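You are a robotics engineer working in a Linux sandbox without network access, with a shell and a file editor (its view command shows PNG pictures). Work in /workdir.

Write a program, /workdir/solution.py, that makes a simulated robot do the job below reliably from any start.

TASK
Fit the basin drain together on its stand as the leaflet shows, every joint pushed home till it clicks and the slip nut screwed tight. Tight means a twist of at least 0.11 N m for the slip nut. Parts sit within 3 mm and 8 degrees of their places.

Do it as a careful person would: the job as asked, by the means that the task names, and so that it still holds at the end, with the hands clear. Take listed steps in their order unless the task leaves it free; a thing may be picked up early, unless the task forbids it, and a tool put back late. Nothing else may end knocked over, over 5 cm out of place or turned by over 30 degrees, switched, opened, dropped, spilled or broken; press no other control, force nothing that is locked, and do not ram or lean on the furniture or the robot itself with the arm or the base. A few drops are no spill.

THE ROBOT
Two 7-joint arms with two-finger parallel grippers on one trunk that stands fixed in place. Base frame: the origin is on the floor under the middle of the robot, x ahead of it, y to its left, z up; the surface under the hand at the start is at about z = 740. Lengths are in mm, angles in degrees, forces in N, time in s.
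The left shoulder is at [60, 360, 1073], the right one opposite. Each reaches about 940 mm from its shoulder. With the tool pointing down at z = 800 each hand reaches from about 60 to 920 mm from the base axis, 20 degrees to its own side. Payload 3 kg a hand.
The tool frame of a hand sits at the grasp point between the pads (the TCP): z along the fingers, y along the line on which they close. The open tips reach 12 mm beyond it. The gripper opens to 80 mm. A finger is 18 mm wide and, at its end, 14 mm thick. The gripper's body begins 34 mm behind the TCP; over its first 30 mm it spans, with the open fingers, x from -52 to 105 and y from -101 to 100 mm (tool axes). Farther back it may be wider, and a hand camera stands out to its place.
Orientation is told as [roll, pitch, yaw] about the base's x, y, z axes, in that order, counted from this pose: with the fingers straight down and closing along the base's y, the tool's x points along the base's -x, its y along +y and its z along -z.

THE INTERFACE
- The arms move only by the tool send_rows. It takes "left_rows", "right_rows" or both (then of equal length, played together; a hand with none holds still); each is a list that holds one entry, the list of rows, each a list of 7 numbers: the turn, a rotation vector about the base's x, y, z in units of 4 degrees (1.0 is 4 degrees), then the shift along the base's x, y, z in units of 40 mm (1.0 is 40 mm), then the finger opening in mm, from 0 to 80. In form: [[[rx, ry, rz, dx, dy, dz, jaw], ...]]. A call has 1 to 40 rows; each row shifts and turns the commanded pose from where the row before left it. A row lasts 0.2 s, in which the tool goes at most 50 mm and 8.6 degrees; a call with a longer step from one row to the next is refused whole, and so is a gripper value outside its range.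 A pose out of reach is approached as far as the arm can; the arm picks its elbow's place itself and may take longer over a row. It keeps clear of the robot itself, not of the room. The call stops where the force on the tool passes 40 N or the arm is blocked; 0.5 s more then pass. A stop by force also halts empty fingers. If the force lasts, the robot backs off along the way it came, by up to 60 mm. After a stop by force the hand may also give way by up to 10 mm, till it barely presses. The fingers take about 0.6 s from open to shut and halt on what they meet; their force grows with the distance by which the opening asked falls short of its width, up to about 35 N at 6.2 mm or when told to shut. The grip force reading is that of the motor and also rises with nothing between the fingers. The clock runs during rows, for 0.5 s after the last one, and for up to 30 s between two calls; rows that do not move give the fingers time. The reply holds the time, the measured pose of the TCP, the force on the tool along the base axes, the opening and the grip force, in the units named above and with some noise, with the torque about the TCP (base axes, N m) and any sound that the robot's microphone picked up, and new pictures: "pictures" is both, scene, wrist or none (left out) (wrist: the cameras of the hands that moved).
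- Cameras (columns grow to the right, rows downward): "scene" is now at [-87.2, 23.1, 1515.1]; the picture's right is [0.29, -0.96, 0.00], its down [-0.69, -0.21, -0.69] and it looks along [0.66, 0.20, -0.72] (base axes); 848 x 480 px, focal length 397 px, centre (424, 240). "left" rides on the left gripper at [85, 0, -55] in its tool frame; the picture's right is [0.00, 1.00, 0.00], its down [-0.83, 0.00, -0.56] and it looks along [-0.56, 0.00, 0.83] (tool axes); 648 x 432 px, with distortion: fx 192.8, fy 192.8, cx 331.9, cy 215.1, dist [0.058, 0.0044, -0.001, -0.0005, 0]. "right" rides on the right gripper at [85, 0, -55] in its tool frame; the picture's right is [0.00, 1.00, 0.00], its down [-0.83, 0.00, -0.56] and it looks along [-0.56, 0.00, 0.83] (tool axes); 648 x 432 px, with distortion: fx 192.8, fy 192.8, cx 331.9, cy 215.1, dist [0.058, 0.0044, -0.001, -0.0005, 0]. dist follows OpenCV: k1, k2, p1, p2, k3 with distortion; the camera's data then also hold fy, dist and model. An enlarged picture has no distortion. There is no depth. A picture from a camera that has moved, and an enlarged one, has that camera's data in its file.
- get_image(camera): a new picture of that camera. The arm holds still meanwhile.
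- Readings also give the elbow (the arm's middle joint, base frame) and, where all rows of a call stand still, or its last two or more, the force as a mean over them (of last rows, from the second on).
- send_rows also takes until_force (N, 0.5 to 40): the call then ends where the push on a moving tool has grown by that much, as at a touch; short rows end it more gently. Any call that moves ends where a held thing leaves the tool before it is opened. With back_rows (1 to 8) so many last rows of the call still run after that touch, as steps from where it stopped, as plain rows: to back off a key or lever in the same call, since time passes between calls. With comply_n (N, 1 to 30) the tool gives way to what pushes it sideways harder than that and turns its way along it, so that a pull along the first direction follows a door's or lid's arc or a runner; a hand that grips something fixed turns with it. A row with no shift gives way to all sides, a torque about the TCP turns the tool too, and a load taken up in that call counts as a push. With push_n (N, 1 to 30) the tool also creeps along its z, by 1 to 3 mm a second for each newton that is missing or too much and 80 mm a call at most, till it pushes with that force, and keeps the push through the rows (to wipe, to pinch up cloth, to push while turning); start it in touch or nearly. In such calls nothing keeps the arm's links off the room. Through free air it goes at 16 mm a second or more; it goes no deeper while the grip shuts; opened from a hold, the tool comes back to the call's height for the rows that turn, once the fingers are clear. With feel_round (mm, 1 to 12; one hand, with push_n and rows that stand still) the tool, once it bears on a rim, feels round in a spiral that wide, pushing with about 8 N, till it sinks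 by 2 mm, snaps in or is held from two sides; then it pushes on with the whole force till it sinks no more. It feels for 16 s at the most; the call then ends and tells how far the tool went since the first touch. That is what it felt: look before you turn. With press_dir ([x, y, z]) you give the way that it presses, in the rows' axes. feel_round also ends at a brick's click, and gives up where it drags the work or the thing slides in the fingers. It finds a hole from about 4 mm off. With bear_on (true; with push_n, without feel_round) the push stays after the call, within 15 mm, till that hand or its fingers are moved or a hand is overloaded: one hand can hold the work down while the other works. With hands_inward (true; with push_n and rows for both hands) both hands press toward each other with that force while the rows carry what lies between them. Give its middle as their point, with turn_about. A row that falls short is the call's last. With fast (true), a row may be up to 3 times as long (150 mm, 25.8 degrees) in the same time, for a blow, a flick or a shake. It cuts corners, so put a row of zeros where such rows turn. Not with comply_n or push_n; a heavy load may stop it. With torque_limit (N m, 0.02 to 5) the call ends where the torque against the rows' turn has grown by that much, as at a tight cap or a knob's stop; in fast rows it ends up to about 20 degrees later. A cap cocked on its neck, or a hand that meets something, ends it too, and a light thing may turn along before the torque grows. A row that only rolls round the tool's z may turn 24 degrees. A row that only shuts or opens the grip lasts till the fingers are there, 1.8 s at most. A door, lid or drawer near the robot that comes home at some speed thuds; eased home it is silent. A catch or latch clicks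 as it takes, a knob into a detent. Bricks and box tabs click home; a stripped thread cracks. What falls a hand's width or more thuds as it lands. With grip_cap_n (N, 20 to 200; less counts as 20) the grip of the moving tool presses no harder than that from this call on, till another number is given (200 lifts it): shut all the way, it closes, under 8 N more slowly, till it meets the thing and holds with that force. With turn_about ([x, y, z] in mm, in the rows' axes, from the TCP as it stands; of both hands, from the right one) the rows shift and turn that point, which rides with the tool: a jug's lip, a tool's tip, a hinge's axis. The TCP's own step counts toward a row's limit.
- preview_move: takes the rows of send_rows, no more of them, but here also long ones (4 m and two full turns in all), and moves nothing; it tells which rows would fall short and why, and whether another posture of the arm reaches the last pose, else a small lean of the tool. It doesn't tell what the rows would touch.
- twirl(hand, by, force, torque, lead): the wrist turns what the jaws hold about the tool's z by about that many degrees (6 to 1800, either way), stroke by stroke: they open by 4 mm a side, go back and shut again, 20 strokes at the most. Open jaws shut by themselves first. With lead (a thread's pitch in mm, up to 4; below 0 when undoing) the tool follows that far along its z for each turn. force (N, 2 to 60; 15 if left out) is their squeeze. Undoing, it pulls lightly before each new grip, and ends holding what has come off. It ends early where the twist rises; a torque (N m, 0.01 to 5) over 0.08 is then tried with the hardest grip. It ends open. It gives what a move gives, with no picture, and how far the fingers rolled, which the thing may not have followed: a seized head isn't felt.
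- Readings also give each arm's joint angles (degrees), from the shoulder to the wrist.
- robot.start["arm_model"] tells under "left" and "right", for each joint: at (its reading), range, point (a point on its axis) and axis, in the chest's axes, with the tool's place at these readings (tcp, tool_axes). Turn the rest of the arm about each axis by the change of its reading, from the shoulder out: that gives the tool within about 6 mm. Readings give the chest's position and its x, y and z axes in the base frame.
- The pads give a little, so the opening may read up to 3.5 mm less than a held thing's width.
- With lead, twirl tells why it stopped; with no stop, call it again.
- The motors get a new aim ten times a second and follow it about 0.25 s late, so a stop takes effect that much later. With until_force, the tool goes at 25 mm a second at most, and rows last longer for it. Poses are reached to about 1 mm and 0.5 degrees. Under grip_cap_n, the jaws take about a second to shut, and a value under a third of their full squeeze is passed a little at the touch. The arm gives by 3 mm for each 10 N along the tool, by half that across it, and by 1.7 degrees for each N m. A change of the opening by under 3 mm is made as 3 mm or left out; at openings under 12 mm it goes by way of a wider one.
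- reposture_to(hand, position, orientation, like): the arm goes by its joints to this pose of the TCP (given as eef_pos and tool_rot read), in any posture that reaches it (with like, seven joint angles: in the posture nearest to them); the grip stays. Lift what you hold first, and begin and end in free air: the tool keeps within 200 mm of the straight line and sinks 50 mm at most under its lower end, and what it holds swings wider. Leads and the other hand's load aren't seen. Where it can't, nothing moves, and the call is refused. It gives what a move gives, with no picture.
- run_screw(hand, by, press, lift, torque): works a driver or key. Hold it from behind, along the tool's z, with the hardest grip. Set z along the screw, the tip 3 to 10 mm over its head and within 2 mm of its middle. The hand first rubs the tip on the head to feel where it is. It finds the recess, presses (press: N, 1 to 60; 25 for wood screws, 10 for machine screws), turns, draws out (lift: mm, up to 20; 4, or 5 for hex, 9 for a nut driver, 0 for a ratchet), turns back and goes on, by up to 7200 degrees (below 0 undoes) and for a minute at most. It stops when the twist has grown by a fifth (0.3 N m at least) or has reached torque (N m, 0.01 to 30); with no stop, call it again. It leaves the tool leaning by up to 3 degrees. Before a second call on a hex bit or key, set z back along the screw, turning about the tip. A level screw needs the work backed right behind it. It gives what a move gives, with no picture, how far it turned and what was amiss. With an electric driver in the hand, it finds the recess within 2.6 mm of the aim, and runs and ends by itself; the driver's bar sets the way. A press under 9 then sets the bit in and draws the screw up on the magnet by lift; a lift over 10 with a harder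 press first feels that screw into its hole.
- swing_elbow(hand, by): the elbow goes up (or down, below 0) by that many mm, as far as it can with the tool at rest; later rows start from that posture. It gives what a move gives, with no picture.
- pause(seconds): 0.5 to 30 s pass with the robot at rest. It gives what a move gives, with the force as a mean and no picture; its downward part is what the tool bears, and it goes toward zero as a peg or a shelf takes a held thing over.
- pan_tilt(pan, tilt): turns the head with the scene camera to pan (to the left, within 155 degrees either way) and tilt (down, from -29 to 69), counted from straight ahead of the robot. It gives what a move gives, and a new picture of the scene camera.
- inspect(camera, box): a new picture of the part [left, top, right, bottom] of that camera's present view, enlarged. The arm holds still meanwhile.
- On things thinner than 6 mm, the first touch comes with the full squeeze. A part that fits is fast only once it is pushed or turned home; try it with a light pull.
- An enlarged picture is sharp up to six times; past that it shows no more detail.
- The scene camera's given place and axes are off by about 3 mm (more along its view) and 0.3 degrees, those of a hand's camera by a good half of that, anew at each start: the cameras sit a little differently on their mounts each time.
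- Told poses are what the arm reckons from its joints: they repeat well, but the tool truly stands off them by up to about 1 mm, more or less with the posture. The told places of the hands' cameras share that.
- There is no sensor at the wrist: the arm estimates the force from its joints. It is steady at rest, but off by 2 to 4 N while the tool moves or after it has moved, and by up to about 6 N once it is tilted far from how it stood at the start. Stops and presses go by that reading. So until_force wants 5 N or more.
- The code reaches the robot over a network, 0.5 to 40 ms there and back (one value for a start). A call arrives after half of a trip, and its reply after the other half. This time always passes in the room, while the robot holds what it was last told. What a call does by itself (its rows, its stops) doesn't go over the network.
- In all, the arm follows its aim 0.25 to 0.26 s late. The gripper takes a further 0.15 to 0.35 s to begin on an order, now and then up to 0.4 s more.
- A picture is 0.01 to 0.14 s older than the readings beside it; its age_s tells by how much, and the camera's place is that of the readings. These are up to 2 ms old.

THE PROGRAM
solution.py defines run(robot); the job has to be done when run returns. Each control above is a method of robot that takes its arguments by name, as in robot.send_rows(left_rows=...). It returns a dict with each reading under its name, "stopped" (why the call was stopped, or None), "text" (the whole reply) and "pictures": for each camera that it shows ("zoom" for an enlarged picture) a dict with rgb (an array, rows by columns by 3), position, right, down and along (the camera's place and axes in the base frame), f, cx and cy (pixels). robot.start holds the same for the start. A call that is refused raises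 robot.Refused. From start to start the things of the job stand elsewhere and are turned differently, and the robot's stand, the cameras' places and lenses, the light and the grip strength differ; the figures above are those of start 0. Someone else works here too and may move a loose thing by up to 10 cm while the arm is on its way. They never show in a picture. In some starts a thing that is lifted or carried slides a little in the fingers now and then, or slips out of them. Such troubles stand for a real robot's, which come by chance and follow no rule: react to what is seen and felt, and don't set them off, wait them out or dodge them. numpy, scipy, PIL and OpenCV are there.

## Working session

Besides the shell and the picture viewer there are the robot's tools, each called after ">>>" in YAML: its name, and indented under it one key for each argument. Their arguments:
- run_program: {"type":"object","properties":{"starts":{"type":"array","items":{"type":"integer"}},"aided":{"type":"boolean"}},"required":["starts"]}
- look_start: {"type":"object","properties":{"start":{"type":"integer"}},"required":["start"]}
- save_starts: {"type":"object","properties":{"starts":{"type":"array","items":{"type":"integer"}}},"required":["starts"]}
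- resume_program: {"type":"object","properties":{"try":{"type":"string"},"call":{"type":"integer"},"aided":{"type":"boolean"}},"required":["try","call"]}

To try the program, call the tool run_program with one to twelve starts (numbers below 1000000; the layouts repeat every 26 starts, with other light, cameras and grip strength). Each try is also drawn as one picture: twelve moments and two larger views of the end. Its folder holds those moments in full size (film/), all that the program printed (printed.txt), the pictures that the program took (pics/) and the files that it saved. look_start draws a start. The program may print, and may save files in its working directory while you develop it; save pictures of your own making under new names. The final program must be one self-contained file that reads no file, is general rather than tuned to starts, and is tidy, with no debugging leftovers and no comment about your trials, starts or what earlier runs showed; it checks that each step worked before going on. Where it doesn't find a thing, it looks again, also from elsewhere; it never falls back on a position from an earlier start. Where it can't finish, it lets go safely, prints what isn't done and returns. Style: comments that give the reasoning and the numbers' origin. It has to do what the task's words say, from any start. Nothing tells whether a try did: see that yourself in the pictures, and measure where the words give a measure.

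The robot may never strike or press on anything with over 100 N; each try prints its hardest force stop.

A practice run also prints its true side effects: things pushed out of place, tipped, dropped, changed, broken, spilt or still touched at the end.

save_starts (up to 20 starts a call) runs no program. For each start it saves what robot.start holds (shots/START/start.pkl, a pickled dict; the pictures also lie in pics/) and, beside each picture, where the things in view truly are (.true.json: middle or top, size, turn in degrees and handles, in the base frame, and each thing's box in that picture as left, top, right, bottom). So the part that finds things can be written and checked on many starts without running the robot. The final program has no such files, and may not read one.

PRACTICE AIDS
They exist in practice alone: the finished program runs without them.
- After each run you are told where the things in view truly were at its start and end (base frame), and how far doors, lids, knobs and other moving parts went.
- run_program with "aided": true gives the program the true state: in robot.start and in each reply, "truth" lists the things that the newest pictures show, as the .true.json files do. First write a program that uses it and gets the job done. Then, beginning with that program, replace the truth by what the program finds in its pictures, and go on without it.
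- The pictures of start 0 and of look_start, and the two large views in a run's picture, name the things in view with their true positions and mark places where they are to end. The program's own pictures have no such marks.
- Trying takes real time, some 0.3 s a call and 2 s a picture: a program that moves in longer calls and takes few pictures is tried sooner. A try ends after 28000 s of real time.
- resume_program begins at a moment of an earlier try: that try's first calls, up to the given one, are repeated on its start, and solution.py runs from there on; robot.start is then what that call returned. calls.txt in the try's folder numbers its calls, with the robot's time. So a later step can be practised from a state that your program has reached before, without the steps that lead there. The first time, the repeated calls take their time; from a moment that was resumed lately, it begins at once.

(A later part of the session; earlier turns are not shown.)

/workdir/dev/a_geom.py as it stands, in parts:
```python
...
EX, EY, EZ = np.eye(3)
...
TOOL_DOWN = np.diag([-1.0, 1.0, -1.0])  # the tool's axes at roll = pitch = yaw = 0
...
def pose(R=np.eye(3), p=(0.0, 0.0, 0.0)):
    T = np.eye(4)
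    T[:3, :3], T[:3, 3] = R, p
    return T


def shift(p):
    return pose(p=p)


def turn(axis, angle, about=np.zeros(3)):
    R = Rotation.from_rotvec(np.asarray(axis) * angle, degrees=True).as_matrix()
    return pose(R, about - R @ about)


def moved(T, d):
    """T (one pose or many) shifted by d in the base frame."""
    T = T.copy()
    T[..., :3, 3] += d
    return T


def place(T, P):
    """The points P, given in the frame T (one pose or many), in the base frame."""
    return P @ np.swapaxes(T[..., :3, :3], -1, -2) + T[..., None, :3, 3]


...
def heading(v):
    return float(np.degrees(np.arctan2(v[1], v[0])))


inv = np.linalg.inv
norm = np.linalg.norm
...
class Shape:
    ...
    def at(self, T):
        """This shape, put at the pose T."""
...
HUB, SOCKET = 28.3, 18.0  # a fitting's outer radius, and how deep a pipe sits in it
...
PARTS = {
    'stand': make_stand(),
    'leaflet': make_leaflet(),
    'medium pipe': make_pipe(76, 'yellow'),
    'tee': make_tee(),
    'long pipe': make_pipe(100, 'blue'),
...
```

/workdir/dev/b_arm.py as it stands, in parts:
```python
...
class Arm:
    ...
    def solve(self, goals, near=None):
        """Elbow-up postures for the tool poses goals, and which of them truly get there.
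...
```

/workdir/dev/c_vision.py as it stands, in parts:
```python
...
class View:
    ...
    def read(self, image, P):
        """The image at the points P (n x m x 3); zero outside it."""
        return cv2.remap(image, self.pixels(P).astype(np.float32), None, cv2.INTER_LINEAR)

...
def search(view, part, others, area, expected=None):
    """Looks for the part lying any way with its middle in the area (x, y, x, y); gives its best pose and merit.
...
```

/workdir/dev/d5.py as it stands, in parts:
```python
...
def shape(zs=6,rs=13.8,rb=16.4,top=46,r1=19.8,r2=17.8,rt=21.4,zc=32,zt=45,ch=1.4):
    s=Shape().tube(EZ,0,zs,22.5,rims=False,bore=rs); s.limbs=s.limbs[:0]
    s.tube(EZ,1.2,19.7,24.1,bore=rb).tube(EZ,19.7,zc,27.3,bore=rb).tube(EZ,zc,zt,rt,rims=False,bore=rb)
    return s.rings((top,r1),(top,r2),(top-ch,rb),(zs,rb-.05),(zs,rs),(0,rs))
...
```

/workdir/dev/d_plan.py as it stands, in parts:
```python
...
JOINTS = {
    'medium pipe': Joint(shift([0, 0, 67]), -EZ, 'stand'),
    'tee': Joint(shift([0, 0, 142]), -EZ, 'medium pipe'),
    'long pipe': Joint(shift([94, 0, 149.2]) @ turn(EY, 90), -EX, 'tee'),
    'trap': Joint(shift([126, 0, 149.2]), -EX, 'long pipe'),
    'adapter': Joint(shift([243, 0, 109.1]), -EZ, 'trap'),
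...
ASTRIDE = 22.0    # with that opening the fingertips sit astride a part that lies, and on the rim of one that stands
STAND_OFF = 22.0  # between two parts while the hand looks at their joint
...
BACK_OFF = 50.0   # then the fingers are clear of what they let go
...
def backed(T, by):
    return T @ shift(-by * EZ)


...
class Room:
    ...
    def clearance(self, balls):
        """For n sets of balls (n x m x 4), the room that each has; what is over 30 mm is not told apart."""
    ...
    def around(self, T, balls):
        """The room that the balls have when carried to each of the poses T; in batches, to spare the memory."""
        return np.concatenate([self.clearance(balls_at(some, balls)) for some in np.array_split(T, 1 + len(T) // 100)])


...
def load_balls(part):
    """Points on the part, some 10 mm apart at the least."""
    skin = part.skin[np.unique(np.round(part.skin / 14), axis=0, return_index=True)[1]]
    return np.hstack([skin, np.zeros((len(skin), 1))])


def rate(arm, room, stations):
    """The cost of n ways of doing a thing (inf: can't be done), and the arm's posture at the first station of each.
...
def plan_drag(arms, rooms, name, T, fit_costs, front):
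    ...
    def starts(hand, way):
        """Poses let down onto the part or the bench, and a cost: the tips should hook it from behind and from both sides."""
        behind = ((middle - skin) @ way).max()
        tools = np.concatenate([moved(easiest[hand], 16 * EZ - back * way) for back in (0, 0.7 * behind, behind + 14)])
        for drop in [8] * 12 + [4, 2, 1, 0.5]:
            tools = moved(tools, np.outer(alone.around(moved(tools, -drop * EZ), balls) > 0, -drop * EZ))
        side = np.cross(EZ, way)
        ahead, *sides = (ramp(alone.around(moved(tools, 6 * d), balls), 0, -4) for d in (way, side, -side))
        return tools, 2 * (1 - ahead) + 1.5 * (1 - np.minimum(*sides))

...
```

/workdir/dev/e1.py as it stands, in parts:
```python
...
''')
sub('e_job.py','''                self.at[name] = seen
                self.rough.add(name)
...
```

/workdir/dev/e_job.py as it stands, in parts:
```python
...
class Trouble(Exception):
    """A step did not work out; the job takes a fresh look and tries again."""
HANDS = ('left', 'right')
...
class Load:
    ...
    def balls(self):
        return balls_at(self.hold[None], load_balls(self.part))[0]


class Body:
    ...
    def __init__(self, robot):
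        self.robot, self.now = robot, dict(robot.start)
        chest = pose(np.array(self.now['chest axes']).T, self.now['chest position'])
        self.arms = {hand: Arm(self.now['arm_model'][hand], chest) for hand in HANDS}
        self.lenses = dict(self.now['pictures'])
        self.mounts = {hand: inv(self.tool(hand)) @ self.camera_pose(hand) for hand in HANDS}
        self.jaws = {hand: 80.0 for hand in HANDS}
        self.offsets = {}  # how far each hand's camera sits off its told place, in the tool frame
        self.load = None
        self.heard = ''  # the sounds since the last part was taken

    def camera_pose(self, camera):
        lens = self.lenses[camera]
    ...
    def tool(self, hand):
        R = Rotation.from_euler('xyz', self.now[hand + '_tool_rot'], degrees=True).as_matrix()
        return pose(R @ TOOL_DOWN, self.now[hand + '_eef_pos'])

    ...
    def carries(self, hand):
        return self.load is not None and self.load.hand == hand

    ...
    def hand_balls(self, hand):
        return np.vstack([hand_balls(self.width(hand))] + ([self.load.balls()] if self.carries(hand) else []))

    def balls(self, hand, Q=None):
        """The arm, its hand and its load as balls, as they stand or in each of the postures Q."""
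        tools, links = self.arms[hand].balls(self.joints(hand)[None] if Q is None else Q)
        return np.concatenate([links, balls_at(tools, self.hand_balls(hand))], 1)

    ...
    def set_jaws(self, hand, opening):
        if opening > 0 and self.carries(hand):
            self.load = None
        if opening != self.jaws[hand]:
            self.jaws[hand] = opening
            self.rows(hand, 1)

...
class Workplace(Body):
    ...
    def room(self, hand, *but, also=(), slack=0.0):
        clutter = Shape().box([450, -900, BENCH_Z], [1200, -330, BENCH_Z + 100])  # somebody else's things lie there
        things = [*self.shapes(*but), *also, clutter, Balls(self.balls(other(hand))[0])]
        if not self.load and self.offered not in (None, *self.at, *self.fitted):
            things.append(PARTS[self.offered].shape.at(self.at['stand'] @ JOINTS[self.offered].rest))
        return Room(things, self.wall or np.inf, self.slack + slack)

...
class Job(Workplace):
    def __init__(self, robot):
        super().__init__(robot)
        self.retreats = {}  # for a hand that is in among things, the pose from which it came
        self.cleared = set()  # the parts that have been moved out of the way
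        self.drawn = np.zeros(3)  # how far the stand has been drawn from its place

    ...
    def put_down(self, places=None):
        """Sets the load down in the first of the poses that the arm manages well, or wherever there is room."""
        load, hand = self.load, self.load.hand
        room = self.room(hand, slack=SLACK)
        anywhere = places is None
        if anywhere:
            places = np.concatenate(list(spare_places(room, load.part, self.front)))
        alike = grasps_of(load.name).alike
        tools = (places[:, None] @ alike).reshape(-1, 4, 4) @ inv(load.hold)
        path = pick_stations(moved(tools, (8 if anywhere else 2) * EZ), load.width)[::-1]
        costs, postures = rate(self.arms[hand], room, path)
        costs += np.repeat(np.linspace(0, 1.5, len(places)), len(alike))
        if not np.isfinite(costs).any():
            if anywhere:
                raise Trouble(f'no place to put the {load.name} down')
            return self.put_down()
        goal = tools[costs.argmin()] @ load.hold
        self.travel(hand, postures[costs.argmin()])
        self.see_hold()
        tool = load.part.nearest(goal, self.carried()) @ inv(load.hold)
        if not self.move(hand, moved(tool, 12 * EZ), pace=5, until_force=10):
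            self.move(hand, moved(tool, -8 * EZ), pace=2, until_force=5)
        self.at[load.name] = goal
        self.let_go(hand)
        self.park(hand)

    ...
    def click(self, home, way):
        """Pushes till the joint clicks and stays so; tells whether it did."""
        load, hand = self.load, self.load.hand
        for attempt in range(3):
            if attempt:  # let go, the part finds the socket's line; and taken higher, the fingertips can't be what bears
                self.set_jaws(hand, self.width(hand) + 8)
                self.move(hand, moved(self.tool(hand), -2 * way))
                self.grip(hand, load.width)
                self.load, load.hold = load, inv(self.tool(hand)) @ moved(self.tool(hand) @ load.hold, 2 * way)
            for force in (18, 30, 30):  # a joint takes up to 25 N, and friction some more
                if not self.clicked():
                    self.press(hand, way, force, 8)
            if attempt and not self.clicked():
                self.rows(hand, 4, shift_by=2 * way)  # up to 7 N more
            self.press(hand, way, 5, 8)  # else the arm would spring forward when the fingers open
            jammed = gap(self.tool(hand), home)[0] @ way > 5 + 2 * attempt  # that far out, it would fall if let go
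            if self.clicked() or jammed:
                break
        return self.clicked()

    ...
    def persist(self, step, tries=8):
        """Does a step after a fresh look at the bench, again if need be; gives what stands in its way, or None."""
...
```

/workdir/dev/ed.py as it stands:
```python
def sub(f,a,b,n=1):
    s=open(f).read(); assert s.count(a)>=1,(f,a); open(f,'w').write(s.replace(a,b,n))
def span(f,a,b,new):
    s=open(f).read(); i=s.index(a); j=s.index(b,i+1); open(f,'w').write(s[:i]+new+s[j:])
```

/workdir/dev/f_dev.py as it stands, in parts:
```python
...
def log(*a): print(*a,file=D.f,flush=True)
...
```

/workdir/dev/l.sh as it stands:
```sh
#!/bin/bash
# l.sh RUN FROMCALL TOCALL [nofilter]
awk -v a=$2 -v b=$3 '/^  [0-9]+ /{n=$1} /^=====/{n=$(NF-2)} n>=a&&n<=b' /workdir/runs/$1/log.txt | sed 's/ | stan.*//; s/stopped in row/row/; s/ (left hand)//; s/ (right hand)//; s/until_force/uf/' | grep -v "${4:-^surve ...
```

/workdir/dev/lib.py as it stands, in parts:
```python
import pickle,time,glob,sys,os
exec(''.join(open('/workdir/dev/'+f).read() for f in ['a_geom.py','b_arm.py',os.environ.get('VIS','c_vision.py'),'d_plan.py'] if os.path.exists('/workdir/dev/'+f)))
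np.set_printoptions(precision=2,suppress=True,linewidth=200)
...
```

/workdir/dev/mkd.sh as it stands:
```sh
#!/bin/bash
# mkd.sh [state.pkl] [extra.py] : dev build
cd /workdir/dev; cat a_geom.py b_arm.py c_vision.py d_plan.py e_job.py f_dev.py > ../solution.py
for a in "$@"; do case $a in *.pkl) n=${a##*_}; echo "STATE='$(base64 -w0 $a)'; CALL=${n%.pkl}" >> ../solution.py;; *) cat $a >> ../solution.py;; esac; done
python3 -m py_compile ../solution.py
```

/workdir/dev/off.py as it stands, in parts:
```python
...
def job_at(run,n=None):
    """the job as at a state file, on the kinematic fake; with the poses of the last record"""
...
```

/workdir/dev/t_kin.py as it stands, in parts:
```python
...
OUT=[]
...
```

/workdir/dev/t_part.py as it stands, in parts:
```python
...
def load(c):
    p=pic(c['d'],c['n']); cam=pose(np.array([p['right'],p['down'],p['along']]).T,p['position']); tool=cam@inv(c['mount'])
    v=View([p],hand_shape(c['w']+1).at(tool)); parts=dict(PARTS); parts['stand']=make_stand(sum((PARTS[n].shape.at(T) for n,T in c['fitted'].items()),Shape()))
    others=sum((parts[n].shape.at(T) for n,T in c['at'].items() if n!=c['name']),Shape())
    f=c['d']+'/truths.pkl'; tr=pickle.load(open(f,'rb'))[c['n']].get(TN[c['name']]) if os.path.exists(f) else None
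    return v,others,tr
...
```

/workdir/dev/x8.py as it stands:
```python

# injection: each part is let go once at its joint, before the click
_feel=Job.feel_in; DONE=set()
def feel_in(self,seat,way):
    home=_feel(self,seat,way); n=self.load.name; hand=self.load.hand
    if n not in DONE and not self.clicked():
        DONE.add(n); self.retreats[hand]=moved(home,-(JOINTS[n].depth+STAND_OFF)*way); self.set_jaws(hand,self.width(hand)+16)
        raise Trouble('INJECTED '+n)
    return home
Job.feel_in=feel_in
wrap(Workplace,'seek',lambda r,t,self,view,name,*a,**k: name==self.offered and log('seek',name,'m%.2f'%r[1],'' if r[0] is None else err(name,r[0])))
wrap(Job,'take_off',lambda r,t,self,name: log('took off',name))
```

View /workdir/dev/m.png

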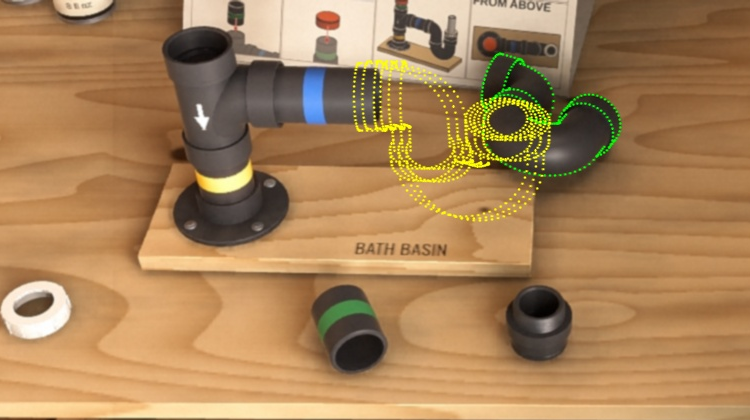

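```bash
cd /workdir/dev; python3 - <<'E'
from ed import *
sub('e_job.py',"""        self.load = None
        self.heard = ''  # the sounds""","""        self.retreats = {}  # for a hand that is in among things, the pose to which it can come out
        self.load = None
        self.heard = ''  # the sounds""")
sub('e_job.py',"""        self.retreats = {}  # for a hand that is in among things, the pose from which it came
""","")
sub('e_job.py',"""                self.load = None
                raise Trouble('the part slipped out of the fingers')
        return reply
""","""                self.unload()
                raise Trouble('the part slipped out of the fingers')
        return reply

    def unload(self):
        \"\"\"Without their load, the fingers can't come out the way it went in, but only along their own axis.\"\"\"
        hand, self.load = self.load.hand, None
        if hand in self.retreats:
            self.retreats[hand] = backed(self.tool(hand), BACK_OFF)
""")
sub('e_job.py',"""        if opening > 0 and self.carries(hand):
            self.load = None
""","""        if opening > 0 and self.carries(hand):
            self.unload()
""")
sub('e_job.py',"""        load, hand = self.load, self.load.hand
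        for attempt in range(3):""","""        load, hand, retreat = self.load, self.load.hand, self.retreats[self.load.hand]
        for attempt in range(3):""")
sub('e_job.py',"""                self.load, load.hold = load, inv(self.tool(hand)) @ moved(self.tool(hand) @ load.hold, 2 * way)
""","""                load.hold = inv(self.tool(hand)) @ moved(self.tool(hand) @ load.hold, 2 * way)
                self.load, self.retreats[hand] = load, retreat
""")
sub('x8.py',"self.retreats[hand]=moved(home,-(JOINTS[n].depth+STAND_OFF)*way); ","")
E
ls ../runs/047_start168/*.pkl; ls ../runs/047_start168/pics | tail -22 | head -8; cat t_plan.py | head -30; cat t_drop.py
```

```text
../runs/047_start168/records.pkl
../runs/047_start168/state_0.pkl
../runs/047_start168/state_154.pkl
../runs/047_start168/state_260.pkl
../runs/047_start168/state_355.pkl
../runs/047_start168/state_63.pkl
../runs/047_start168/truths.pkl
390_zoom.json
390_zoom.png
391_zoom.json
391_zoom.png
392_zoom.json
392_zoom.png
393_zoom.json
393_zoom.png
from lib import *
import json
def layout(s):
    st=pickle.load(open(f'../shots/{s}/start.pkl','rb')); th={}
    for c in ['scene','left','right']:
        for t in json.load(open(f'../shots/{s}/pics/000_{c}.true.json'))['things']: th.setdefault(t['name'],t)
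    at={}
    for n,k in TN.items():
        if n=='leaflet': continue
        t=th[k]; p=PARTS[n]; c=np.array(t['centre'])*[1,1,0]; Y=turn(EZ,t['yaw'])
        if n=='stand': at[n]=shift(c+740*EZ)@Y@shift([-102.5,0,0])
        elif n=='trap': at[n]=shift(c)@turn(EZ,t['yaw']+90)@p.rests[0]
        elif t['tilt']<45: at[n]=shift(c)@Y@p.rests[0]
        else: at[n]=shift(c)@Y@p.rests[1]
    at['leaflet']=shift([max(at['stand'][0,3]+125,900),at['stand'][1,3]-100,740]) if s!=3 else shift([912,173,740])
    return st,at

if __name__=='__main__':
  for s in map(int,sys.argv[1:]):
    st,at=layout(s); chest=pose(np.array(st['chest axes']).T,st['chest position']); A={h:Arm(st['arm_model'][h],chest) for h in('left','right')}
    wall={1:830,21:778}.get(s,731); out=[]; t0=time.time(); front=min(place(T,PARTS[n].skin)[:,0].min() for n,T in at.items())
    for n,j in JOINTS.items():
        room=Room(wall,[PARTS[k].shape.at(T) for k,T in at.items() if k!=n]); g=grasps_of(n); seat=at['stand']@j.seat; way=at['stand'][:3,:3]@j.way
        fc={h:g.by_kind(rate_grasps(A[h],room,g,seat[None],lambda T,w:fit_stations(T,w,way,j.depth),100)[0][0]) for h in A}
        if j.way[0]: fc['left']=fc['left']+10
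        p=plan_pick(A,{h:room for h in A},n,at[n],fc,front)
        out.append('%s:%s'%(n[:3],'%s%.1f(%d)%s'%(p[0][0],p[4],round(between((at[n]@g.poses[p[1]])[:3,2],-EZ)),'' if p[3] is None else '>%d,%d'%tuple(p[3][0][:2,3])) if p else 'NONE')); at[n]=seat
    print(s,' '.join(out),'%.0fs'%(time.time()-t0),flush=True)
from off import *
import signal
def case(seed):
    rng=np.random.default_rng(seed); name=list(JOINTS)[seed%9]
    runs=[r for r in sorted(glob.glob('../runs/03[012]_start*')) if len(glob.glob(r+'/state_*'))>=10]; run=runs[int(rng.integers(len(runs)))][8:]
    ns=sorted(int(f.split('_')[-1][:-4]) for f in glob.glob('../runs/%s/state_*.pkl'%run)); j=job_at(run,ns[1]); s=int(run[9:])%26; at=j.at
    j.fitted={}; j.parts['stand']=make_stand(); at.setdefault('medium pipe',None)
    for n in list(JOINTS)[:seed%9]: j.at.pop(n); j.attach(n,NUT_LOOSE if n=='slip nut' else JOINTS[n].seat)
    part=PARTS[name]; j.at.pop(name); others=j.others(); c=(at['stand']@JOINTS[name].seat)[:3,3]; dense=np.vstack(part.shape.hulls(24)+[part.skin])
    free=lambda T: others.distance(place(T,dense)).min()>0.3
    while True:
        k=int(rng.integers(len(part.rests)))
        if 'pipe' in name or name=='tailpiece': k=int(rng.random()<.85)
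        if name in('cap','slip nut'): k=int(rng.integers(2))
        if name=='tee': k=int(rng.integers(1,3))
        T=shift([c[0]+rng.uniform(20,190),c[1]+rng.uniform(-150,150),0])@turn(EZ,rng.uniform(0,360))@part.rests[k]
        if free(T): break
    rolled=''
    if part.is_round and abs(T[2,2])<.5 and rng.random()<.5:
        w=np.cross(T[:3,2],EZ); w*=np.sign(w[0])
        for _ in range(80):
            if not free(moved(T,w)):
                rolled='R'; break
            T=moved(T,w)
        if rolled and abs(w[0])>.8 and T[0,3]>at['leaflet'][0,3]-70:
            T=shift([T[0,3]-30,T[1,3],0])@turn(EZ,0)@part.rests[k]; rolled='L'
            while free(moved(T,EX)) and T[0,3]<960: T=moved(T,EX)
    j.at[name]=T; m=place(T,part.middle[None])[0]
    return j,name,'%d L%d %s rest%d yaw%.0f (%.0f,%.0f)%s stand(%.0f,%.0f) leaf%.0f'%(seed,s,name,k,heading(T[:3,2] if part.is_round else T[:3,0]),m[0],m[1],rolled,*at['stand'][:2,3],at['leaflet'][0,3])
if __name__=='__main__':
    for seed in map(int,sys.argv[1:]):
        j,name,words=case(seed); OUT.clear(); t=time.time()
        if os.environ.get('V'): print(words,flush=True)
        tr=j.persist(functools.partial(j.fit,name),tries=1) or j.persist(lambda: j.slide_stand(-j.drawn),tries=1)
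        print(words,'FAIL' if tr else 'ok',tr or '',' '.join(o for o in OUT if 'NONE' not in o),'%.0fs'%(time.time()-t),flush=True)
```

```bash
cd /workdir/dev; cat off.py; cat > o1.py <<'E'
from off import *
j=job_at('047_start168',355); name='trap'; T=j.at[name]; part=PARTS[name]
print({n:t[:3,3].round() for n,t in j.at.items()},heading(j.at['leaflet'][:3,0]),j.front); print(T)
rooms={h:j.room(h,name) for h in HANDS}
room_at=lambda P: rooms['left'].around(moved(P,8*EZ),load_balls(part))
print('room',room_at(T[None]))
for a in range(0,360,20):
    way=turn(EZ,a)[:3,0]; print(a,[round(room_at(np.array([moved(T,far*way) for far in range(by,0,-15)])).min()) for by in (35,70,120)],end='; ')
middle, skin = place(T, part.middle[None])[0], place(T, part.skin); balls=hand_balls(ASTRIDE)
top = shift([*middle[:2], skin[:, 2].max()])
on_top = np.array([top @ turn(EZ, a) @ pose(TOOL_DOWN) @ turn(EY, lean) @ turn(EZ, roll) @ shift(-13 * EZ) for lean in (0, 15, 30, 42, 54, 66) for a in range(0, 360 if lean else 1, 15) for roll in range(0, 360, 15)])
for h in HANDS:
    c=rate(j.arms[h],rooms[h],[(on_top,balls)])[0]; k=np.argsort(c)[:50]; print(h,np.isfinite(c).sum(),c[k[[0,49]]],on_top[k[:5],:3,2])
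E
python3 o1.py
```

```text
from t_kin import *
def job_at(run,n=None):
    """the job as at a state file, on the kinematic fake; with the poses of the last record"""
    d='/workdir/runs/'+run; fs=sorted(glob.glob(d+'/state_*.pkl'),key=lambda f:int(f.split('_')[-1][:-4]))
    f=[f for f in fs if n is None or int(f.split('_')[-1][:-4])<=n][-1]
    st,model,name=pickle.load(open(f,'rb')); s0,_=layout(0); r=Fake({**s0,'arm_model':model}); j=KJob(r)
    for h in HANDS: j.park(h)
    j.__dict__.update({k:v for k,v in st.items() if k not in('lenses','jaws')}); j.parts['stand']=make_stand(j.assembly())
    if run<'033': j.at['leaflet']=moved(j.at['leaflet'],[15,4,740-j.at['leaflet'][2,3]])
    return j
{'stand': array([789., 282., 739.]), 'leaflet': array([1018.,  181.,  741.]), 'trap': array([979.,  49., 767.]), 'short pipe': array([634., 157., 764.]), 'cap': array([631., 549., 740.]), 'adapter': array([643.,   1., 740.]), 'slip nut': array([672., 429., 740.]), 'tailpiece': array([722., 544., 795.])} -10.589264620076422 602.8159810687918
[[ -0.38  -0.15   0.91 978.98]
 [ -0.92   0.12  -0.37  49.08]
 [ -0.06  -0.98  -0.18 767.06]
 [  0.     0.     0.     1.  ]]
room [4.2]
0 [-12, -20, -49]; 20 [-12, -12, -44]; 40 [-11, -11, -27]; 60 [-5, -12, -12]; 80 [4, 4, 4]; 100 [6, 6, 2]; 120 [6, 2, -3]; 140 [7, -1, -6]; 160 [9, -1, -5]; 180 [8, 0, -6]; 200 [8, 4, 5]; 220 [7, 9, 9]; 240 [6, 7, 9]; 260 [4, 4, 4]; 280 [-6, -12, -10]; 300 [-12, -10, -12]; 320 [-12, -12, -22]; 340 [-12, -20, -47]; left 0 [inf inf] [[ 0.  0. -1.]
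 [ 0.  0. -1.]
 [ 0.  0. -1.]
 [ 0.  0. -1.]
 [ 0.  0. -1.]]
right 0 [inf inf] [[ 0.  0. -1.]
 [ 0.  0. -1.]
 [ 0.  0. -1.]
 [ 0.  0. -1.]
 [ 0.  0. -1.]]
```

```bash
cd /workdir/dev; cat >> o1.py <<'E'
print(top[:3,3])
for h in HANDS:
    g=rooms[h].around(on_top,balls); ok=g>0; Q,re=j.arms[h].solve(on_top[ok]); cl=rooms[h].clearance(j.arms[h].balls(Q)[1])
    print(h,len(on_top),ok.sum(),re.sum(),(re&(cl>0)).sum(), cl[re].max() if re.any() else None)
    for lean in (42,54,66,75,85):
        for dx in (0,-20,-40,-60):
            tools=np.array([moved(top,dx*EX) @ turn(EZ, a) @ pose(TOOL_DOWN) @ turn(EY, lean) @ turn(EZ, roll) @ shift(-13 * EZ) for a in range(0,360,15) for roll in range(0, 360, 15)])
            print((lean,dx,int(np.isfinite(rate(j.arms[h],rooms[h],[(tools,balls)])[0]).sum())),end='')
    print()
E
python3 o1.py | tail -6
```

```text
 [ 0.  0. -1.]]
[906.01   1.07 805.43]
left 2904 1947 0 0 None
(42, 0, 0)(42, -20, 27)(42, -40, 99)(42, -60, 125)(54, 0, 0)(54, -20, 22)(54, -40, 52)(54, -60, 76)(66, 0, 0)(66, -20, 12)(66, -40, 12)(66, -60, 17)(75, 0, 0)(75, -20, 4)(75, -40, 8)(75, -60, 8)(85, 0, 0)(85, -20, 0)(85, -40, 4)(85, -60, 0)
right 2904 1947 0 0 None
(42, 0, 0)(42, -20, 95)(42, -40, 143)(42, -60, 186)(54, 0, 0)(54, -20, 103)(54, -40, 116)(54, -60, 149)(66, 0, 0)(66, -20, 29)(66, -40, 29)(66, -60, 38)(75, 0, 0)(75, -20, 9)(75, -40, 12)(75, -60, 17)(85, 0, 0)(85, -20, 0)(85, -40, 5)(85, -60, 9)
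```

```bash
cd /workdir/dev; python3 - <<'E'
from ed import *
span('d_plan.py',"    top = shift([*middle[:2], skin[:, 2].max()])","        for drop in [8] * 12","""    on_top = np.array([shift(skin[:, 2].max() * EZ) @ turn(EZ, a) @ pose(TOOL_DOWN) @ turn(EY, lean) @ turn(EZ, roll)
                       for lean in (0, 15, 30, 42, 54, 66) for a in range(0, 360 if lean else 1, 15)
                       for roll in range(0, 360, 15)]) @ shift(-13 * EZ)

    @functools.cache
    def easiest(hand):
        \"\"\"The poses that strain the arm least, and the spot they are over: the part's middle, or else its nearest stretch.\"\"\"
        line = place(T, part.shape.limbs[:, :3])
        for spot in (middle, line[norm(line - arms[hand].points[0], axis=1).argmin()]):
            tools = moved(on_top, spot * [1, 1, 0])
            costs = rate(arms[hand], rooms[hand], [(tools, balls)])[0]
            if np.isfinite(costs).sum() > 25:
                break
        return tools[np.argsort(costs)[:50]], spot

    def starts(hand, way):
        \"\"\"Poses let down onto the part or the bench, and a cost: the tips should hook it from behind and from both sides.\"\"\"
        tools, spot = easiest(hand)
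        behind = ((middle - skin) @ way).max() if spot is middle else HUB
        tools = np.concatenate([moved(tools, 16 * EZ - back * way) for back in (0, 0.7 * behind, behind + 14)])
""")
E
cat > o1.py <<'E'
from off import *
j=job_at('047_start168',355); t=time.time()
print(j.persist(functools.partial(j.fit,'trap'),tries=1),OUT,time.time()-t)
E
export OMP_NUM_THREADS=1; python3 o1.py & python3 t_kin.py 10; wait
```

```text
None ['tra:NONE', 'tra:NONE', 'tra:NONE', 'tra:NONE', "drag:('right', [-146.0, -122.0, 0.0])", 'tra:r>', 'tra:r'] 44.875507831573486
10 med:l tee:l> tee:l lon:r tra:NONE tra:NONE tra:NONE tra:NONE drag:('right', [-12.0, -69.0, 0.0]) tra:r d106 d106 ada:l tai:l sli:l str:l60 sho:l cap:l slid0 298 calls 71s 131MB
```

```bash
cd /workdir/dev; python3 - <<'E'
import pickle
st,m,n=pickle.load(open('../runs/047_start168/state_355.pkl','rb')); pickle.dump((st,m,'trap'),open('state_355.pkl','wb'))
E
./mkd.sh state_355.pkl x8.py
```

```text
(no output)
```

>>> resume_program:
  try: "047_start168"
  call: 355
  aided: true

```text
start 168: the program ran to its end; ended at 1423 s after 325 calls; force stops 0; side effects: none; picture: runs/048_start168/film.png
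truly, at the start (base frame, mm): drain stand middle [791.0, 182.0, 763.0], turned -92.0 degrees; chrome tailpiece middle [726.0, 545.0, 795.0], turned 174.0 degrees; medium drain pipe middle [667.0, 262.0, 764.0], turned 64.0 degrees; sanitary tee middle [812.0, 450.0, 768.0], turned 85.0 degrees; long drain pipe middle [665.0, -114.0, 764.0], turned -72.0 degrees; drain trap middle [837.0, -118.0, 769.0], turned -157.0 degrees; trap adapter middle [650.0, 3.0, 763.0], turned 123.0 degrees; slip nut middle [676.0, 430.0, 748.0], turned -129.0 degrees; short drain pipe middle [640.0, 159.0, 764.0], turned 109.0 degrees; test cap middle [634.0, 550.0, 750.0], turned 31.0 degrees
truly, at the end (base frame, mm): drain stand middle [758.0, 115.0, 763.0], turned -91.0 degrees; chrome tailpiece middle [726.0, 545.0, 795.0], turned 174.0 degrees; medium drain pipe middle [761.0, 218.0, 807.0], turned 141.0 degrees; sanitary tee middle [760.0, 201.0, 882.0], turned -92.0 degrees; long drain pipe middle [766.0, 73.0, 809.0], turned 131.0 degrees; drain trap middle [683.0, -109.0, 769.0], turned -107.0 degrees; trap adapter middle [637.0, 35.0, 763.0], turned 137.0 degrees; slip nut middle [676.0, 430.0, 748.0], turned -129.0 degrees; short drain pipe middle [640.0, 159.0, 764.0], turned 109.0 degrees; test cap middle [634.0, 550.0, 750.0], turned 31.0 degrees
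Setback: INJECTED trap.
Setback: the trap met something on its way.
Setback: the stand is not where it was.
Setback: the part slipped out of the fingers.
Setback: the stand is not where it was.
Setback: the stand is not where it was.
Setback: the stand is not where it was.
Setback: the part slipped out of the fingers.
Stopped, as the part slipped out of the fingers.  Not done: fit the trap; fit the adapter; fit the tailpiece; fit the slip nut; tighten the slip nut; fit the short pipe; fit the cap; put the stand back
447 INJECTED trap; 505 the trap met something on its way; 536 the stand is not where it was; 544 the part slipped out of the fingers; 588 the stand is not where it was; 614 the stand is not where it w
```

```bash
cd /workdir/dev; W=190 ./l.sh 048_start168 356 378 | head -24; echo ...; W=190 ./l.sh 048_start168 444 507 | head -75
```

```text
 358 send r t782 [ 450.4 -330.7 1150.2] [ 0. -0.1 0.1] F [-2.5 -0.6 -0.4] w22.0 
search trap v361 m0.77 [909.6 4.7 774.1] err[-0.4 1.7 -0.9] 2.2s
settle trap v361 e0.10 moved [ 0.2 -0.2 0.8] [-0.7 -0.1 0.2] [784.6 81.7 839.6] err[-125.4 78.7 64.6] yaw-91.3
settle trap v361 e0.13 moved [-0. 0.3 0.8] [-0.6 -0.1 -0. ] [783.8 74.2 839.6] err[-126.2 71.2 64.6] yaw-91.6
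settle trap v361 e0.13 moved [0.2 0.8 0.6] [-0.5 -0. 0.1] [784. 66.8 839.2] err[-126. 63.8 64.2] yaw-91.4
seek trap m0.77 [909.6 4.7 774.1] err[-0.4 1.7 -0.9]
 362 send r t789 [822.8 -20.2 888.3] [ 29.2 -7.5 -61.9] F [-0.6 0.9 -0.1] w22.0 
 363 send r t792 {'uf': 14} [849.4 -13.7 841.8] [ 29. -7.9 -61.5] F [-0.3 1. 0.9] w22.0 trap [910, 3, 775] y158.0 t92
 364 send r t795 {'uf': 5} [849.6 -13. 820.6] [ 28.9 -7.9 -61.4] F [-2.2 1.8 -0.9] w22.0 ['row 15: FORCE'] trap [910, 3, 775] y158.0 t92
 365 send r t796 [849.7 -13.2 820.5] [ 29.2 -7.4 -61.5] F [-2.9 0.8 1.5] w22.0 
 366 send r t804 [ 705.3 -137.5 818.3] [ 29.2 -7.5 -61.4] F [-1.4 0.1 -0.6] w22.0 
 367 send r t806 [ 705.5 -137.3 863.7] [ 29.2 -7.5 -61.4] F [ 0. -0.4 -0.2] w22.0 
search trap v371 m0.67 [909. 5. 772.6] err[-1. 2. -2.4] 3.2s
settle trap v371 e0.13 moved [ 0.3 -1.5 -0.9] [ 0.3 -1.7 0.3] [789.7 85.1 836.7] err[-120.3 82.1 61.7] yaw-91.2
settle trap v371 e0.12 moved [ 0.5 -0.7 0. ] [-0.3 -0.7 -0.6] [787.6 77.3 838.4] err[-122.4 74.3 63.4] yaw-92.1
settle trap v371 e0.15 moved [ 1.1 -1.1 -0.2] [1.2 0.7 1.6] [789.5 70.3 836.3] err[-120.5 67.3 61.3] yaw-90.0
seek trap m0.67 [909. 5. 772.6] err[-1. 2. -2.4]
plan trap None 0.1s
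plan trap None 0.1s
plan trap None 0.1s
plan trap None 0.1s
drag ('right', array([-145.5, -122.1, 0. ]), array([ 26., 51., -2., 77., -8., 23., -43.])) 15.5s
search trap v374 m0.75 [910.3 2.2 774.6] err[ 0.3 -0.8 -0.4] 1.0s
settle trap v374 e0.00 moved [0. 0. 0.] [0. 0. 0.] [787.5 86.3 838. ] err[-122.5 83.3 63. ] yaw-91.5
...
 444 send r t1038 [785.2 117.8 892.3] [-62.3 -14.5 113.3] F [-1. 2.3 -2.1] w56.5 
 445 send r t1038 [785.4 117.7 892. ] [-62.3 -14.5 113.3] F [-1. 2.5 -2.1] w56.5 
 446 send r t1045 {'uf': 6} [786.1 140.3 891.4] [-62.3 -14.5 113.6] F [-2.3 3.2 -2.8] w56.5 ['row 32: FORCE'] trap [789, 84, 838] y13.0 t90
dip trap off [-0.2 0. -0.5] short 2.0
 447 send r t1046 [786. 140.4 891.4] [-62.3 -14.5 113.6] F [-2.2 3.7 -2. ] w72.6 
TROUBLE 447 INJECTED trap
 448 send r t1048 [747.5 117.5 914.3] [-62.3 -14.5 113.6] F [-0.4 2.8 -1.7] w72.6 
 449 send l t1049 [793.6 284.7 930.5] [ 0.1 0. -46.6] F [-3.2 -0.8 -2.2] w71.1 
 450 send l t1052 [ 794.7 283. 1000. ] [ 0.1 0. -46.1] F [-1.1 1.1 -1.6] w71.1 
search trap v456 m0.45 [839.1 65.4 788.3] err[ 50.1 -17.6 -49.7] 3.2s
settle trap v456 e0.70 moved [-1.7 -1.4 -2.5] [ 0.4 -1.1 -0.3] [789. 83.7 836.3] err[ 0. 0.7 -1.7] yaw-92.2
settle trap v456 e0.70 moved [-1.9 6.6 -2.2] [ 0.5 -1.1 -0.3] [788.7 83.6 836.6] err[-0.3 0.6 -1.4] yaw-92.1
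settle trap v456 e0.14 moved [-1.5 0. -2.7] [-0.8 0.1 1.5] [789.9 67.9 837.8] err[ 0.9 -15.1 -0.2] yaw-90.4
seek trap m0.84 [789. 83.7 836.3] err[ 0. 0.7 -1.7]
 457 send r t1066 [ 450.2 -330.2 1149.5] [0. 0.1 0. ] F [-1. 0.7 -0.7] w76.6 
 458 send l t1067 [ 449.8 480.2 1169.8] [-0.1 0.1 -0.1] F [-2.7 0.2 -0.5] w77.0 
settle stand v461 e0.73 moved [-2.8 -0.7 -0.4] [-0.2 -0.1 0.4] [791.3 180.4 763.4] err[-0.7 -1.6 0.4] yaw-91.4
settle stand v461 e0.73 moved [ 0.2 -0.7 -0.4] [-0.2 -0.1 0.4] [791.3 180.4 763.4] err[-0.7 -1.6 0.4] yaw-91.4
 462 send l t1073 [ 793.3 283.5 1000.9] [-0.2 0.4 58.6] F [-2.4 0.5 -0.6] w77.0 
 463 send l t1077 {'uf': 14} [793.9 283.3 930. ] [ 0.1 -0.1 58.6] F [-1.6 0. -1.5] w77.0 trap [789, 83, 838] y36.0 t90
 464 send l t1078 [793.8 283.5 929.8] [ 0. -0.1 58.6] F [-1.9 -0.4 -1.5] w57.0 
search trap v467 m0.72 [789.2 83.4 837.5] err[ 0.2 0.4 -0.5] 1.2s
settle trap v467 e0.74 moved [ 0.1 -1.6 -0.7] [ 0.7 -0.5 -0. ] [789.2 83.2 838.1] err[0.2 0.2 0.1] yaw-91.5
settle trap v467 e0.72 moved [ 0.2 5.8 -0.3] [ 1.3 -0.6 -0.1] [789.2 83.1 837.7] err[ 0.2 0.1 -0.3] yaw-91.5
settle trap v467 e0.39 moved [-1.4 0.5 0.3] [ 0.3 -1. 0.1] [788. 68.9 839.6] err[ -1. -14.1 1.6] yaw-91.3
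seek trap m0.75 [789.2 83.2 838.1] err[0.2 0.2 0.1]
 468 send r t1084 [763. 105.1 951.4] [-26.3 -27.8 101.5] F [-1.4 1. 0.9] w76.6 
 469 send r t1088 {'uf': 14} [786.6 141.7 895.5] [-26.4 -27.8 101.5] F [-1.6 0.7 -0.3] w76.6 trap [789, 84, 838] y35.0 t90
 470 send r t1089 [787.2 141.3 895.3] [-26.4 -27.9 101.4] F [-1.3 1. -0.7] w56.1 
 471 send r t1091 [785.6 101.9 895.5] [-26.6 -27.9 101.6] F [-0.6 3.4 3.6] w56.1 
 472 send l t1092 [793.7 283.6 929.9] [ 0. -0.1 58.6] F [-1.4 -0.6 -1.8] w73.0 
 473 send l t1094 [ 793.7 283.5 1000.7] [-0.3 0.3 58.6] F [-0.8 -0.5 -0.5] w73.0 
took off trap
 483 send l t1107 [ 450.1 479.8 1169.9] [0.2 0. 0.1] F [-1.3 0.8 -0.9] w77.0 
settle stand v486 e0.73 moved [-0.2 -0.1 -0.6] [-0.2 -0.1 -0.2] [790.8 180.4 763.3] err[-1.2 -1.6 0.3] yaw-91.6
settle stand v486 e0.73 moved [-0.2 -0.1 -0.6] [-0.2 -0.1 -0.2] [790.8 180.4 763.3] err[-1.2 -1.6 0.3] yaw-91.6
 487 send l t1112 [ 793.8 283.9 1000.5] [-0.2 0. 43.4] F [-0.1 0.4 -3.4] w77.0 
 488 send l t1115 {'uf': 14} [792.9 283.8 930.5] [-0.2 0. 43.3] F [-1.6 -1.2 0.4] w77.0 trap [787, 44, 838] y10.0 t90
 489 send l t1117 [793.3 283.5 930.5] [-0.2 0. 43.4] F [-1.1 -0.5 0.8] w55.0 
hold trap v497 0.77 best 0.80 n12 moved [ 0.5 -0.1 0.9] [0.5 0.4 0.1] [662.5 12.4 878. ] err[ 0.5 -0.6 0. ]
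settle stand v498 e0.62 moved [-0.8 0.1 -1.2] [-0.2 0.1 0.5] [790.9 180.4 762.6] err[-1.1 -1.6 -0.4] yaw-91.1
settle stand v498 e0.62 moved [-0.8 0.1 -1.2] [-0.2 0.1 0.5] [790.9 180.4 762.6] err[-1.1 -1.6 -0.4] yaw-91.1
settle long pipe v498 e0.74 moved [ 0.4 1.2 -0.2] [ 0.2 -0. 0.3] [791.7 190.6 888.1] err[-0.3 0.6 -0.9] yaw-178.3
 499 send r t1132 {'uf': 20} [786.3 106.2 895.4] [-25.1 -27.7 101.5] F [-2.3 0.2 -1.3] w56.1 trap [788, 48, 838] y174.0 t90
hold trap v500 0.78 best 0.80 n16 moved [-0.2 -0.7 -0.2] [ 0.1 -0. 0.1] [788.6 47.5 838.4] err[ 0.6 -0.5 0.4]
 501 send r t1134 [786.5 120.6 895.7] [-25.1 -27.7 101.5] F [-1.3 0.7 -2.5] w56.1 
 502 send r t1135 [787.9 121.4 896.3] [-25.1 -27.9 102. ] F [-0.7 1.1 -2.5] w56.1 
 503 send r t1135 [786.1 121.5 895.4] [-25.1 -27.5 101.4] F [-0.7 1. -1.8] w56.1 
 504 send r t1140 {'uf': 6} [786.7 133. 895. ] [-25. -27.5 101.4] F [-1.6 0.1 0.9] w56.1 ['row 20: FORCE'] trap [788, 74, 838] y-153.0 t90
 505 send r t1142 {'uf': 20} [783.1 121. 894.9] [-24.9 -27.6 102.9] F [-1.3 -0.9 -1. ] w56.1 ['heard: pop', 'row 3: FORCE'] trap [787, 64, 838] y-28.0 t90
TROUBLE 505 the trap met something on its way
 506 send r t1142 [785.2 107.9 895.7] [-24.9 -27.9 101.5] F [-2.5 1.2 -1. ] w55.9 
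 507 send l t1144 [792.3 273.9 930.5] [ 0. -0.2 42. ] F [-2.4 1.8 -1.5] w71.1 
```

```bash
cd /workdir/dev; python3 - <<'E'
import pickle
T=pickle.load(open('../runs/048_start168/truths.pkl','rb')); last=None
for n,t in sorted(T.items()):
    if 485<n<560: print(n,[(k[:6],t[k]['centre'],t[k]['tilt']) for k in ('long drain pipe','drain trap','drain stand') if k in t])
E
grep -l "pop" ../runs/*/log.txt | xargs grep -c "heard.*pop"; python3 - <<'E'
import glob,re
# how often a touch stuck half way, by part
from collections import Counter
c=Counter(); n=Counter()
for f in sorted(glob.glob('/workdir/runs/0[34]*/log.txt')):
    L=open(f).read().split('\n')
    for l in L:
        m=re.match(r'dip (\w+).* short ([-\d.]+)',l)
        if m:
            n[m[1]]+=1
            if float(m[2])>5: c[m[1]]+=1
print(n,c)
E
```

```text
486 [('long d', [792.0, 190.0, 889.0], 90), ('drain ', [787.0, 44.0, 838.0], 90), ('drain ', [792.0, 182.0, 763.0], 0)]
497 [('long d', [792.0, 190.0, 889.0], 90), ('drain ', [662.0, 13.0, 878.0], 90), ('drain ', [792.0, 182.0, 763.0], 0)]
498 [('long d', [792.0, 190.0, 889.0], 90), ('drain ', [662.0, 13.0, 878.0], 90), ('drain ', [792.0, 182.0, 763.0], 0)]
500 [('long d', [792.0, 190.0, 889.0], 90), ('drain ', [788.0, 48.0, 838.0], 90), ('drain ', [792.0, 182.0, 763.0], 0)]
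518 [('long d', [797.0, 132.0, 809.0], 180), ('drain ', [656.0, -197.0, 814.0], 80), ('drain ', [790.0, 175.0, 763.0], 0)]
519 [('long d', [797.0, 132.0, 809.0], 180), ('drain ', [656.0, -197.0, 814.0], 80), ('drain ', [790.0, 175.0, 763.0], 0)]
520 [('long d', [797.0, 132.0, 809.0], 180), ('drain ', [656.0, -197.0, 814.0], 80), ('drain ', [790.0, 175.0, 763.0], 0)]
525 [('long d', [797.0, 132.0, 809.0], 180), ('drain ', [708.0, -197.0, 850.0], 83), ('drain ', [790.0, 175.0, 763.0], 0)]
535 [('long d', [766.0, 72.0, 809.0], 180), ('drain ', [647.0, -20.0, 868.0], 92), ('drain ', [758.0, 115.0, 764.0], 0)]
536 [('long d', [766.0, 72.0, 809.0], 180), ('drain ', [647.0, -20.0, 868.0], 92), ('drain ', [758.0, 115.0, 764.0], 0)]
547 [('long d', [766.0, 72.0, 809.0], 180), ('drain ', [647.0, -20.0, 868.0], 92), ('drain ', [758.0, 115.0, 764.0], 0)]
548 [('long d', [766.0, 72.0, 809.0], 180), ('drain ', [647.0, -20.0, 868.0], 92), ('drain ', [758.0, 115.0, 764.0], 0)]
552 [('long d', [766.0, 72.0, 809.0], 180), ('drain ', [647.0, -20.0, 868.0], 92), ('drain ', [758.0, 115.0, 764.0], 0)]
../runs/023_start30/log.txt:1
../runs/026_start49/log.txt:1
../runs/027_start49/log.txt:1
../runs/048_start168/log.txt:1
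Counter({'long': 59, 'medium': 58, 'tee': 58, 'trap': 58, 'adapter': 54, 'tailpiece': 54, 'slip': 54, 'short': 54, 'cap': 53}) Counter({'trap': 5, 'long': 2, 'adapter': 2, 'medium': 1, 'tee': 1})
```

```bash
cd /workdir/dev
python3 - <<'E'
import glob,re
for f in sorted(glob.glob('/workdir/runs/0[34]*/log.txt')):
    L=open(f).read().split('\n'); ev=[]
    for l in L:
        if "{'until_force': 6}" in l: ev.append('t')
        elif "{'until_force': 20}" in l and ' send ' in l: ev.append('L')
        elif l.startswith('hold') and ev and ev[-1]=='L':
            m=re.search(r'moved \[(.*?)\] \[(.*?)\]',l); a=[float(x) for x in m[1].split()]; b=[float(x) for x in m[2].split()]
            ev.append('(%.1f,%.1f)'%(sum(x*x for x in a)**.5,sum(x*x for x in b)**.5))
        elif l.startswith('dip'):
            s=''.join(ev); s=s[s.index('L'):] if 'L' in s else s; ev=[]; cur=(s,l)
            segs=re.findall(r't+L',s)
            if any((len(x)-1)%5 for x in segs): pend=[f[14:26],l.split()[1],s,'short',l.split()[-1]]
            else: pend=None
            L2=L[L.index(l)+1:L.index(l)+22]
            if pend:
                p=[]
                for k in L2:
                    if k.startswith(('=====','hold')): break
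                    m=re.search(r"push_n': (\d+)",k)
                    if m: p.append(m[1]+('*' if 'snap' in k else ''))
                    if 'TROUBLE' in k: p.append(k)
                print(*pend,*p)
        elif l.startswith(('=====','TROUBLE')): ev=[]
E
```

```text
031_start127 tee L(0.1,0.1)tL(0.4,0.0)t short 1.4 18* 5
032_start120 trap L(0.3,0.1)L(0.5,0.2)tttttL(0.7,1.0)tL(0.2,0.6)ttttL(0.6,0.8)ttL(0.2,0.9)tt short 0.6 18* 5
032_start134 trap L(1.2,0.4)tttttL(2.5,16.4)L(0.2,0.2)tttttL(1.9,1.9)tttttL(0.4,1.1)tttttL(0.4,2.5)L(0.6,0.3)tttL(1.2,2.0)ttttt short 1.3 18* 5
035_start140 trap L(0.8,0.2)L(0.6,0.1)tL(0.5,1.8)t short 0.3 18 30* 5
038_start149 short L(0.5,0.2)ttttL(0.6,0.4)t short 0.7 18 30* 5
```

```bash
cd /workdir/dev; python3 - <<'E'
import re
for r,part in (('031_start127','tee'),('032_start120','trap'),('032_start134','trap'),('035_start140','trap'),('038_start149','short')):
    L=open('/workdir/runs/%s/log.txt'%r).read().split('\n'); i=next(k for k,l in enumerate(L) if l.startswith('===== '+part)); out=[]
    for l in L[i+1:]:
        if l.startswith('====='): break
        if "{'until_force': 6}" in l or ("{'until_force': 20}" in l) or 'push_n' in l:
            p=re.search(r'\} \[(.*?)\]',l)[1].split(); t=re.search(r'\] (?:\w+ )?(?:tee|trap|shor) \[(.*?)\]',l) or re.search(r'(?:tee|trap|shor) \[(.*?)\]',l)
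            k=1 if part=='trap' else 2
            out.append(('t' if ': 6}' in l else 'L' if 'until' in l else 'P')+'%.0f/%s'%(float(p[k]),t[1].split(', ')[k] if t else ''))
    print(r,' '.join(out))
E
```

```text
031_start127 L969/922 t942/895 L971/923 t931/883 P930/882 P930/882
032_start120 L218/-160 L45/-18 t68/5 t67/2 t66/2 t66/2 t75/11 L45/-18 t68/5 L45/-18 t68/4 t69/5 t71/6 t74/10 L45/-19 t70/7 t67/2 L46/-17 t68/3 t85/20 P93/28 P90/26 L282/84
032_start134 L103/38 t123/58 t125/60 t124/58 t127/63 t124/58 L110/52 L105/40 t125/56 t127/59 t125/56 t127/59 t126/58 L105/36 t126/58 t126/58 t129/61 t128/56 t127/59 L106/38 t126/58 t129/62 t126/57 t127/59 t126/58 L108/41 L108/41 t126/56 t129/60 t127/59 L106/37 t130/62 t128/60 t128/59 t127/58 t145/78 P153/78 P151/84
035_start140 L245/-159 L70/7 t100/37 L69/6 t109/46 P116/52 P123/59 P118/54 L335/137
038_start149 L1006/990 t980/964 t980/963 t980/964 t977/961 L1006/989 t966/949 P965/949 P964/948 P964/948
```

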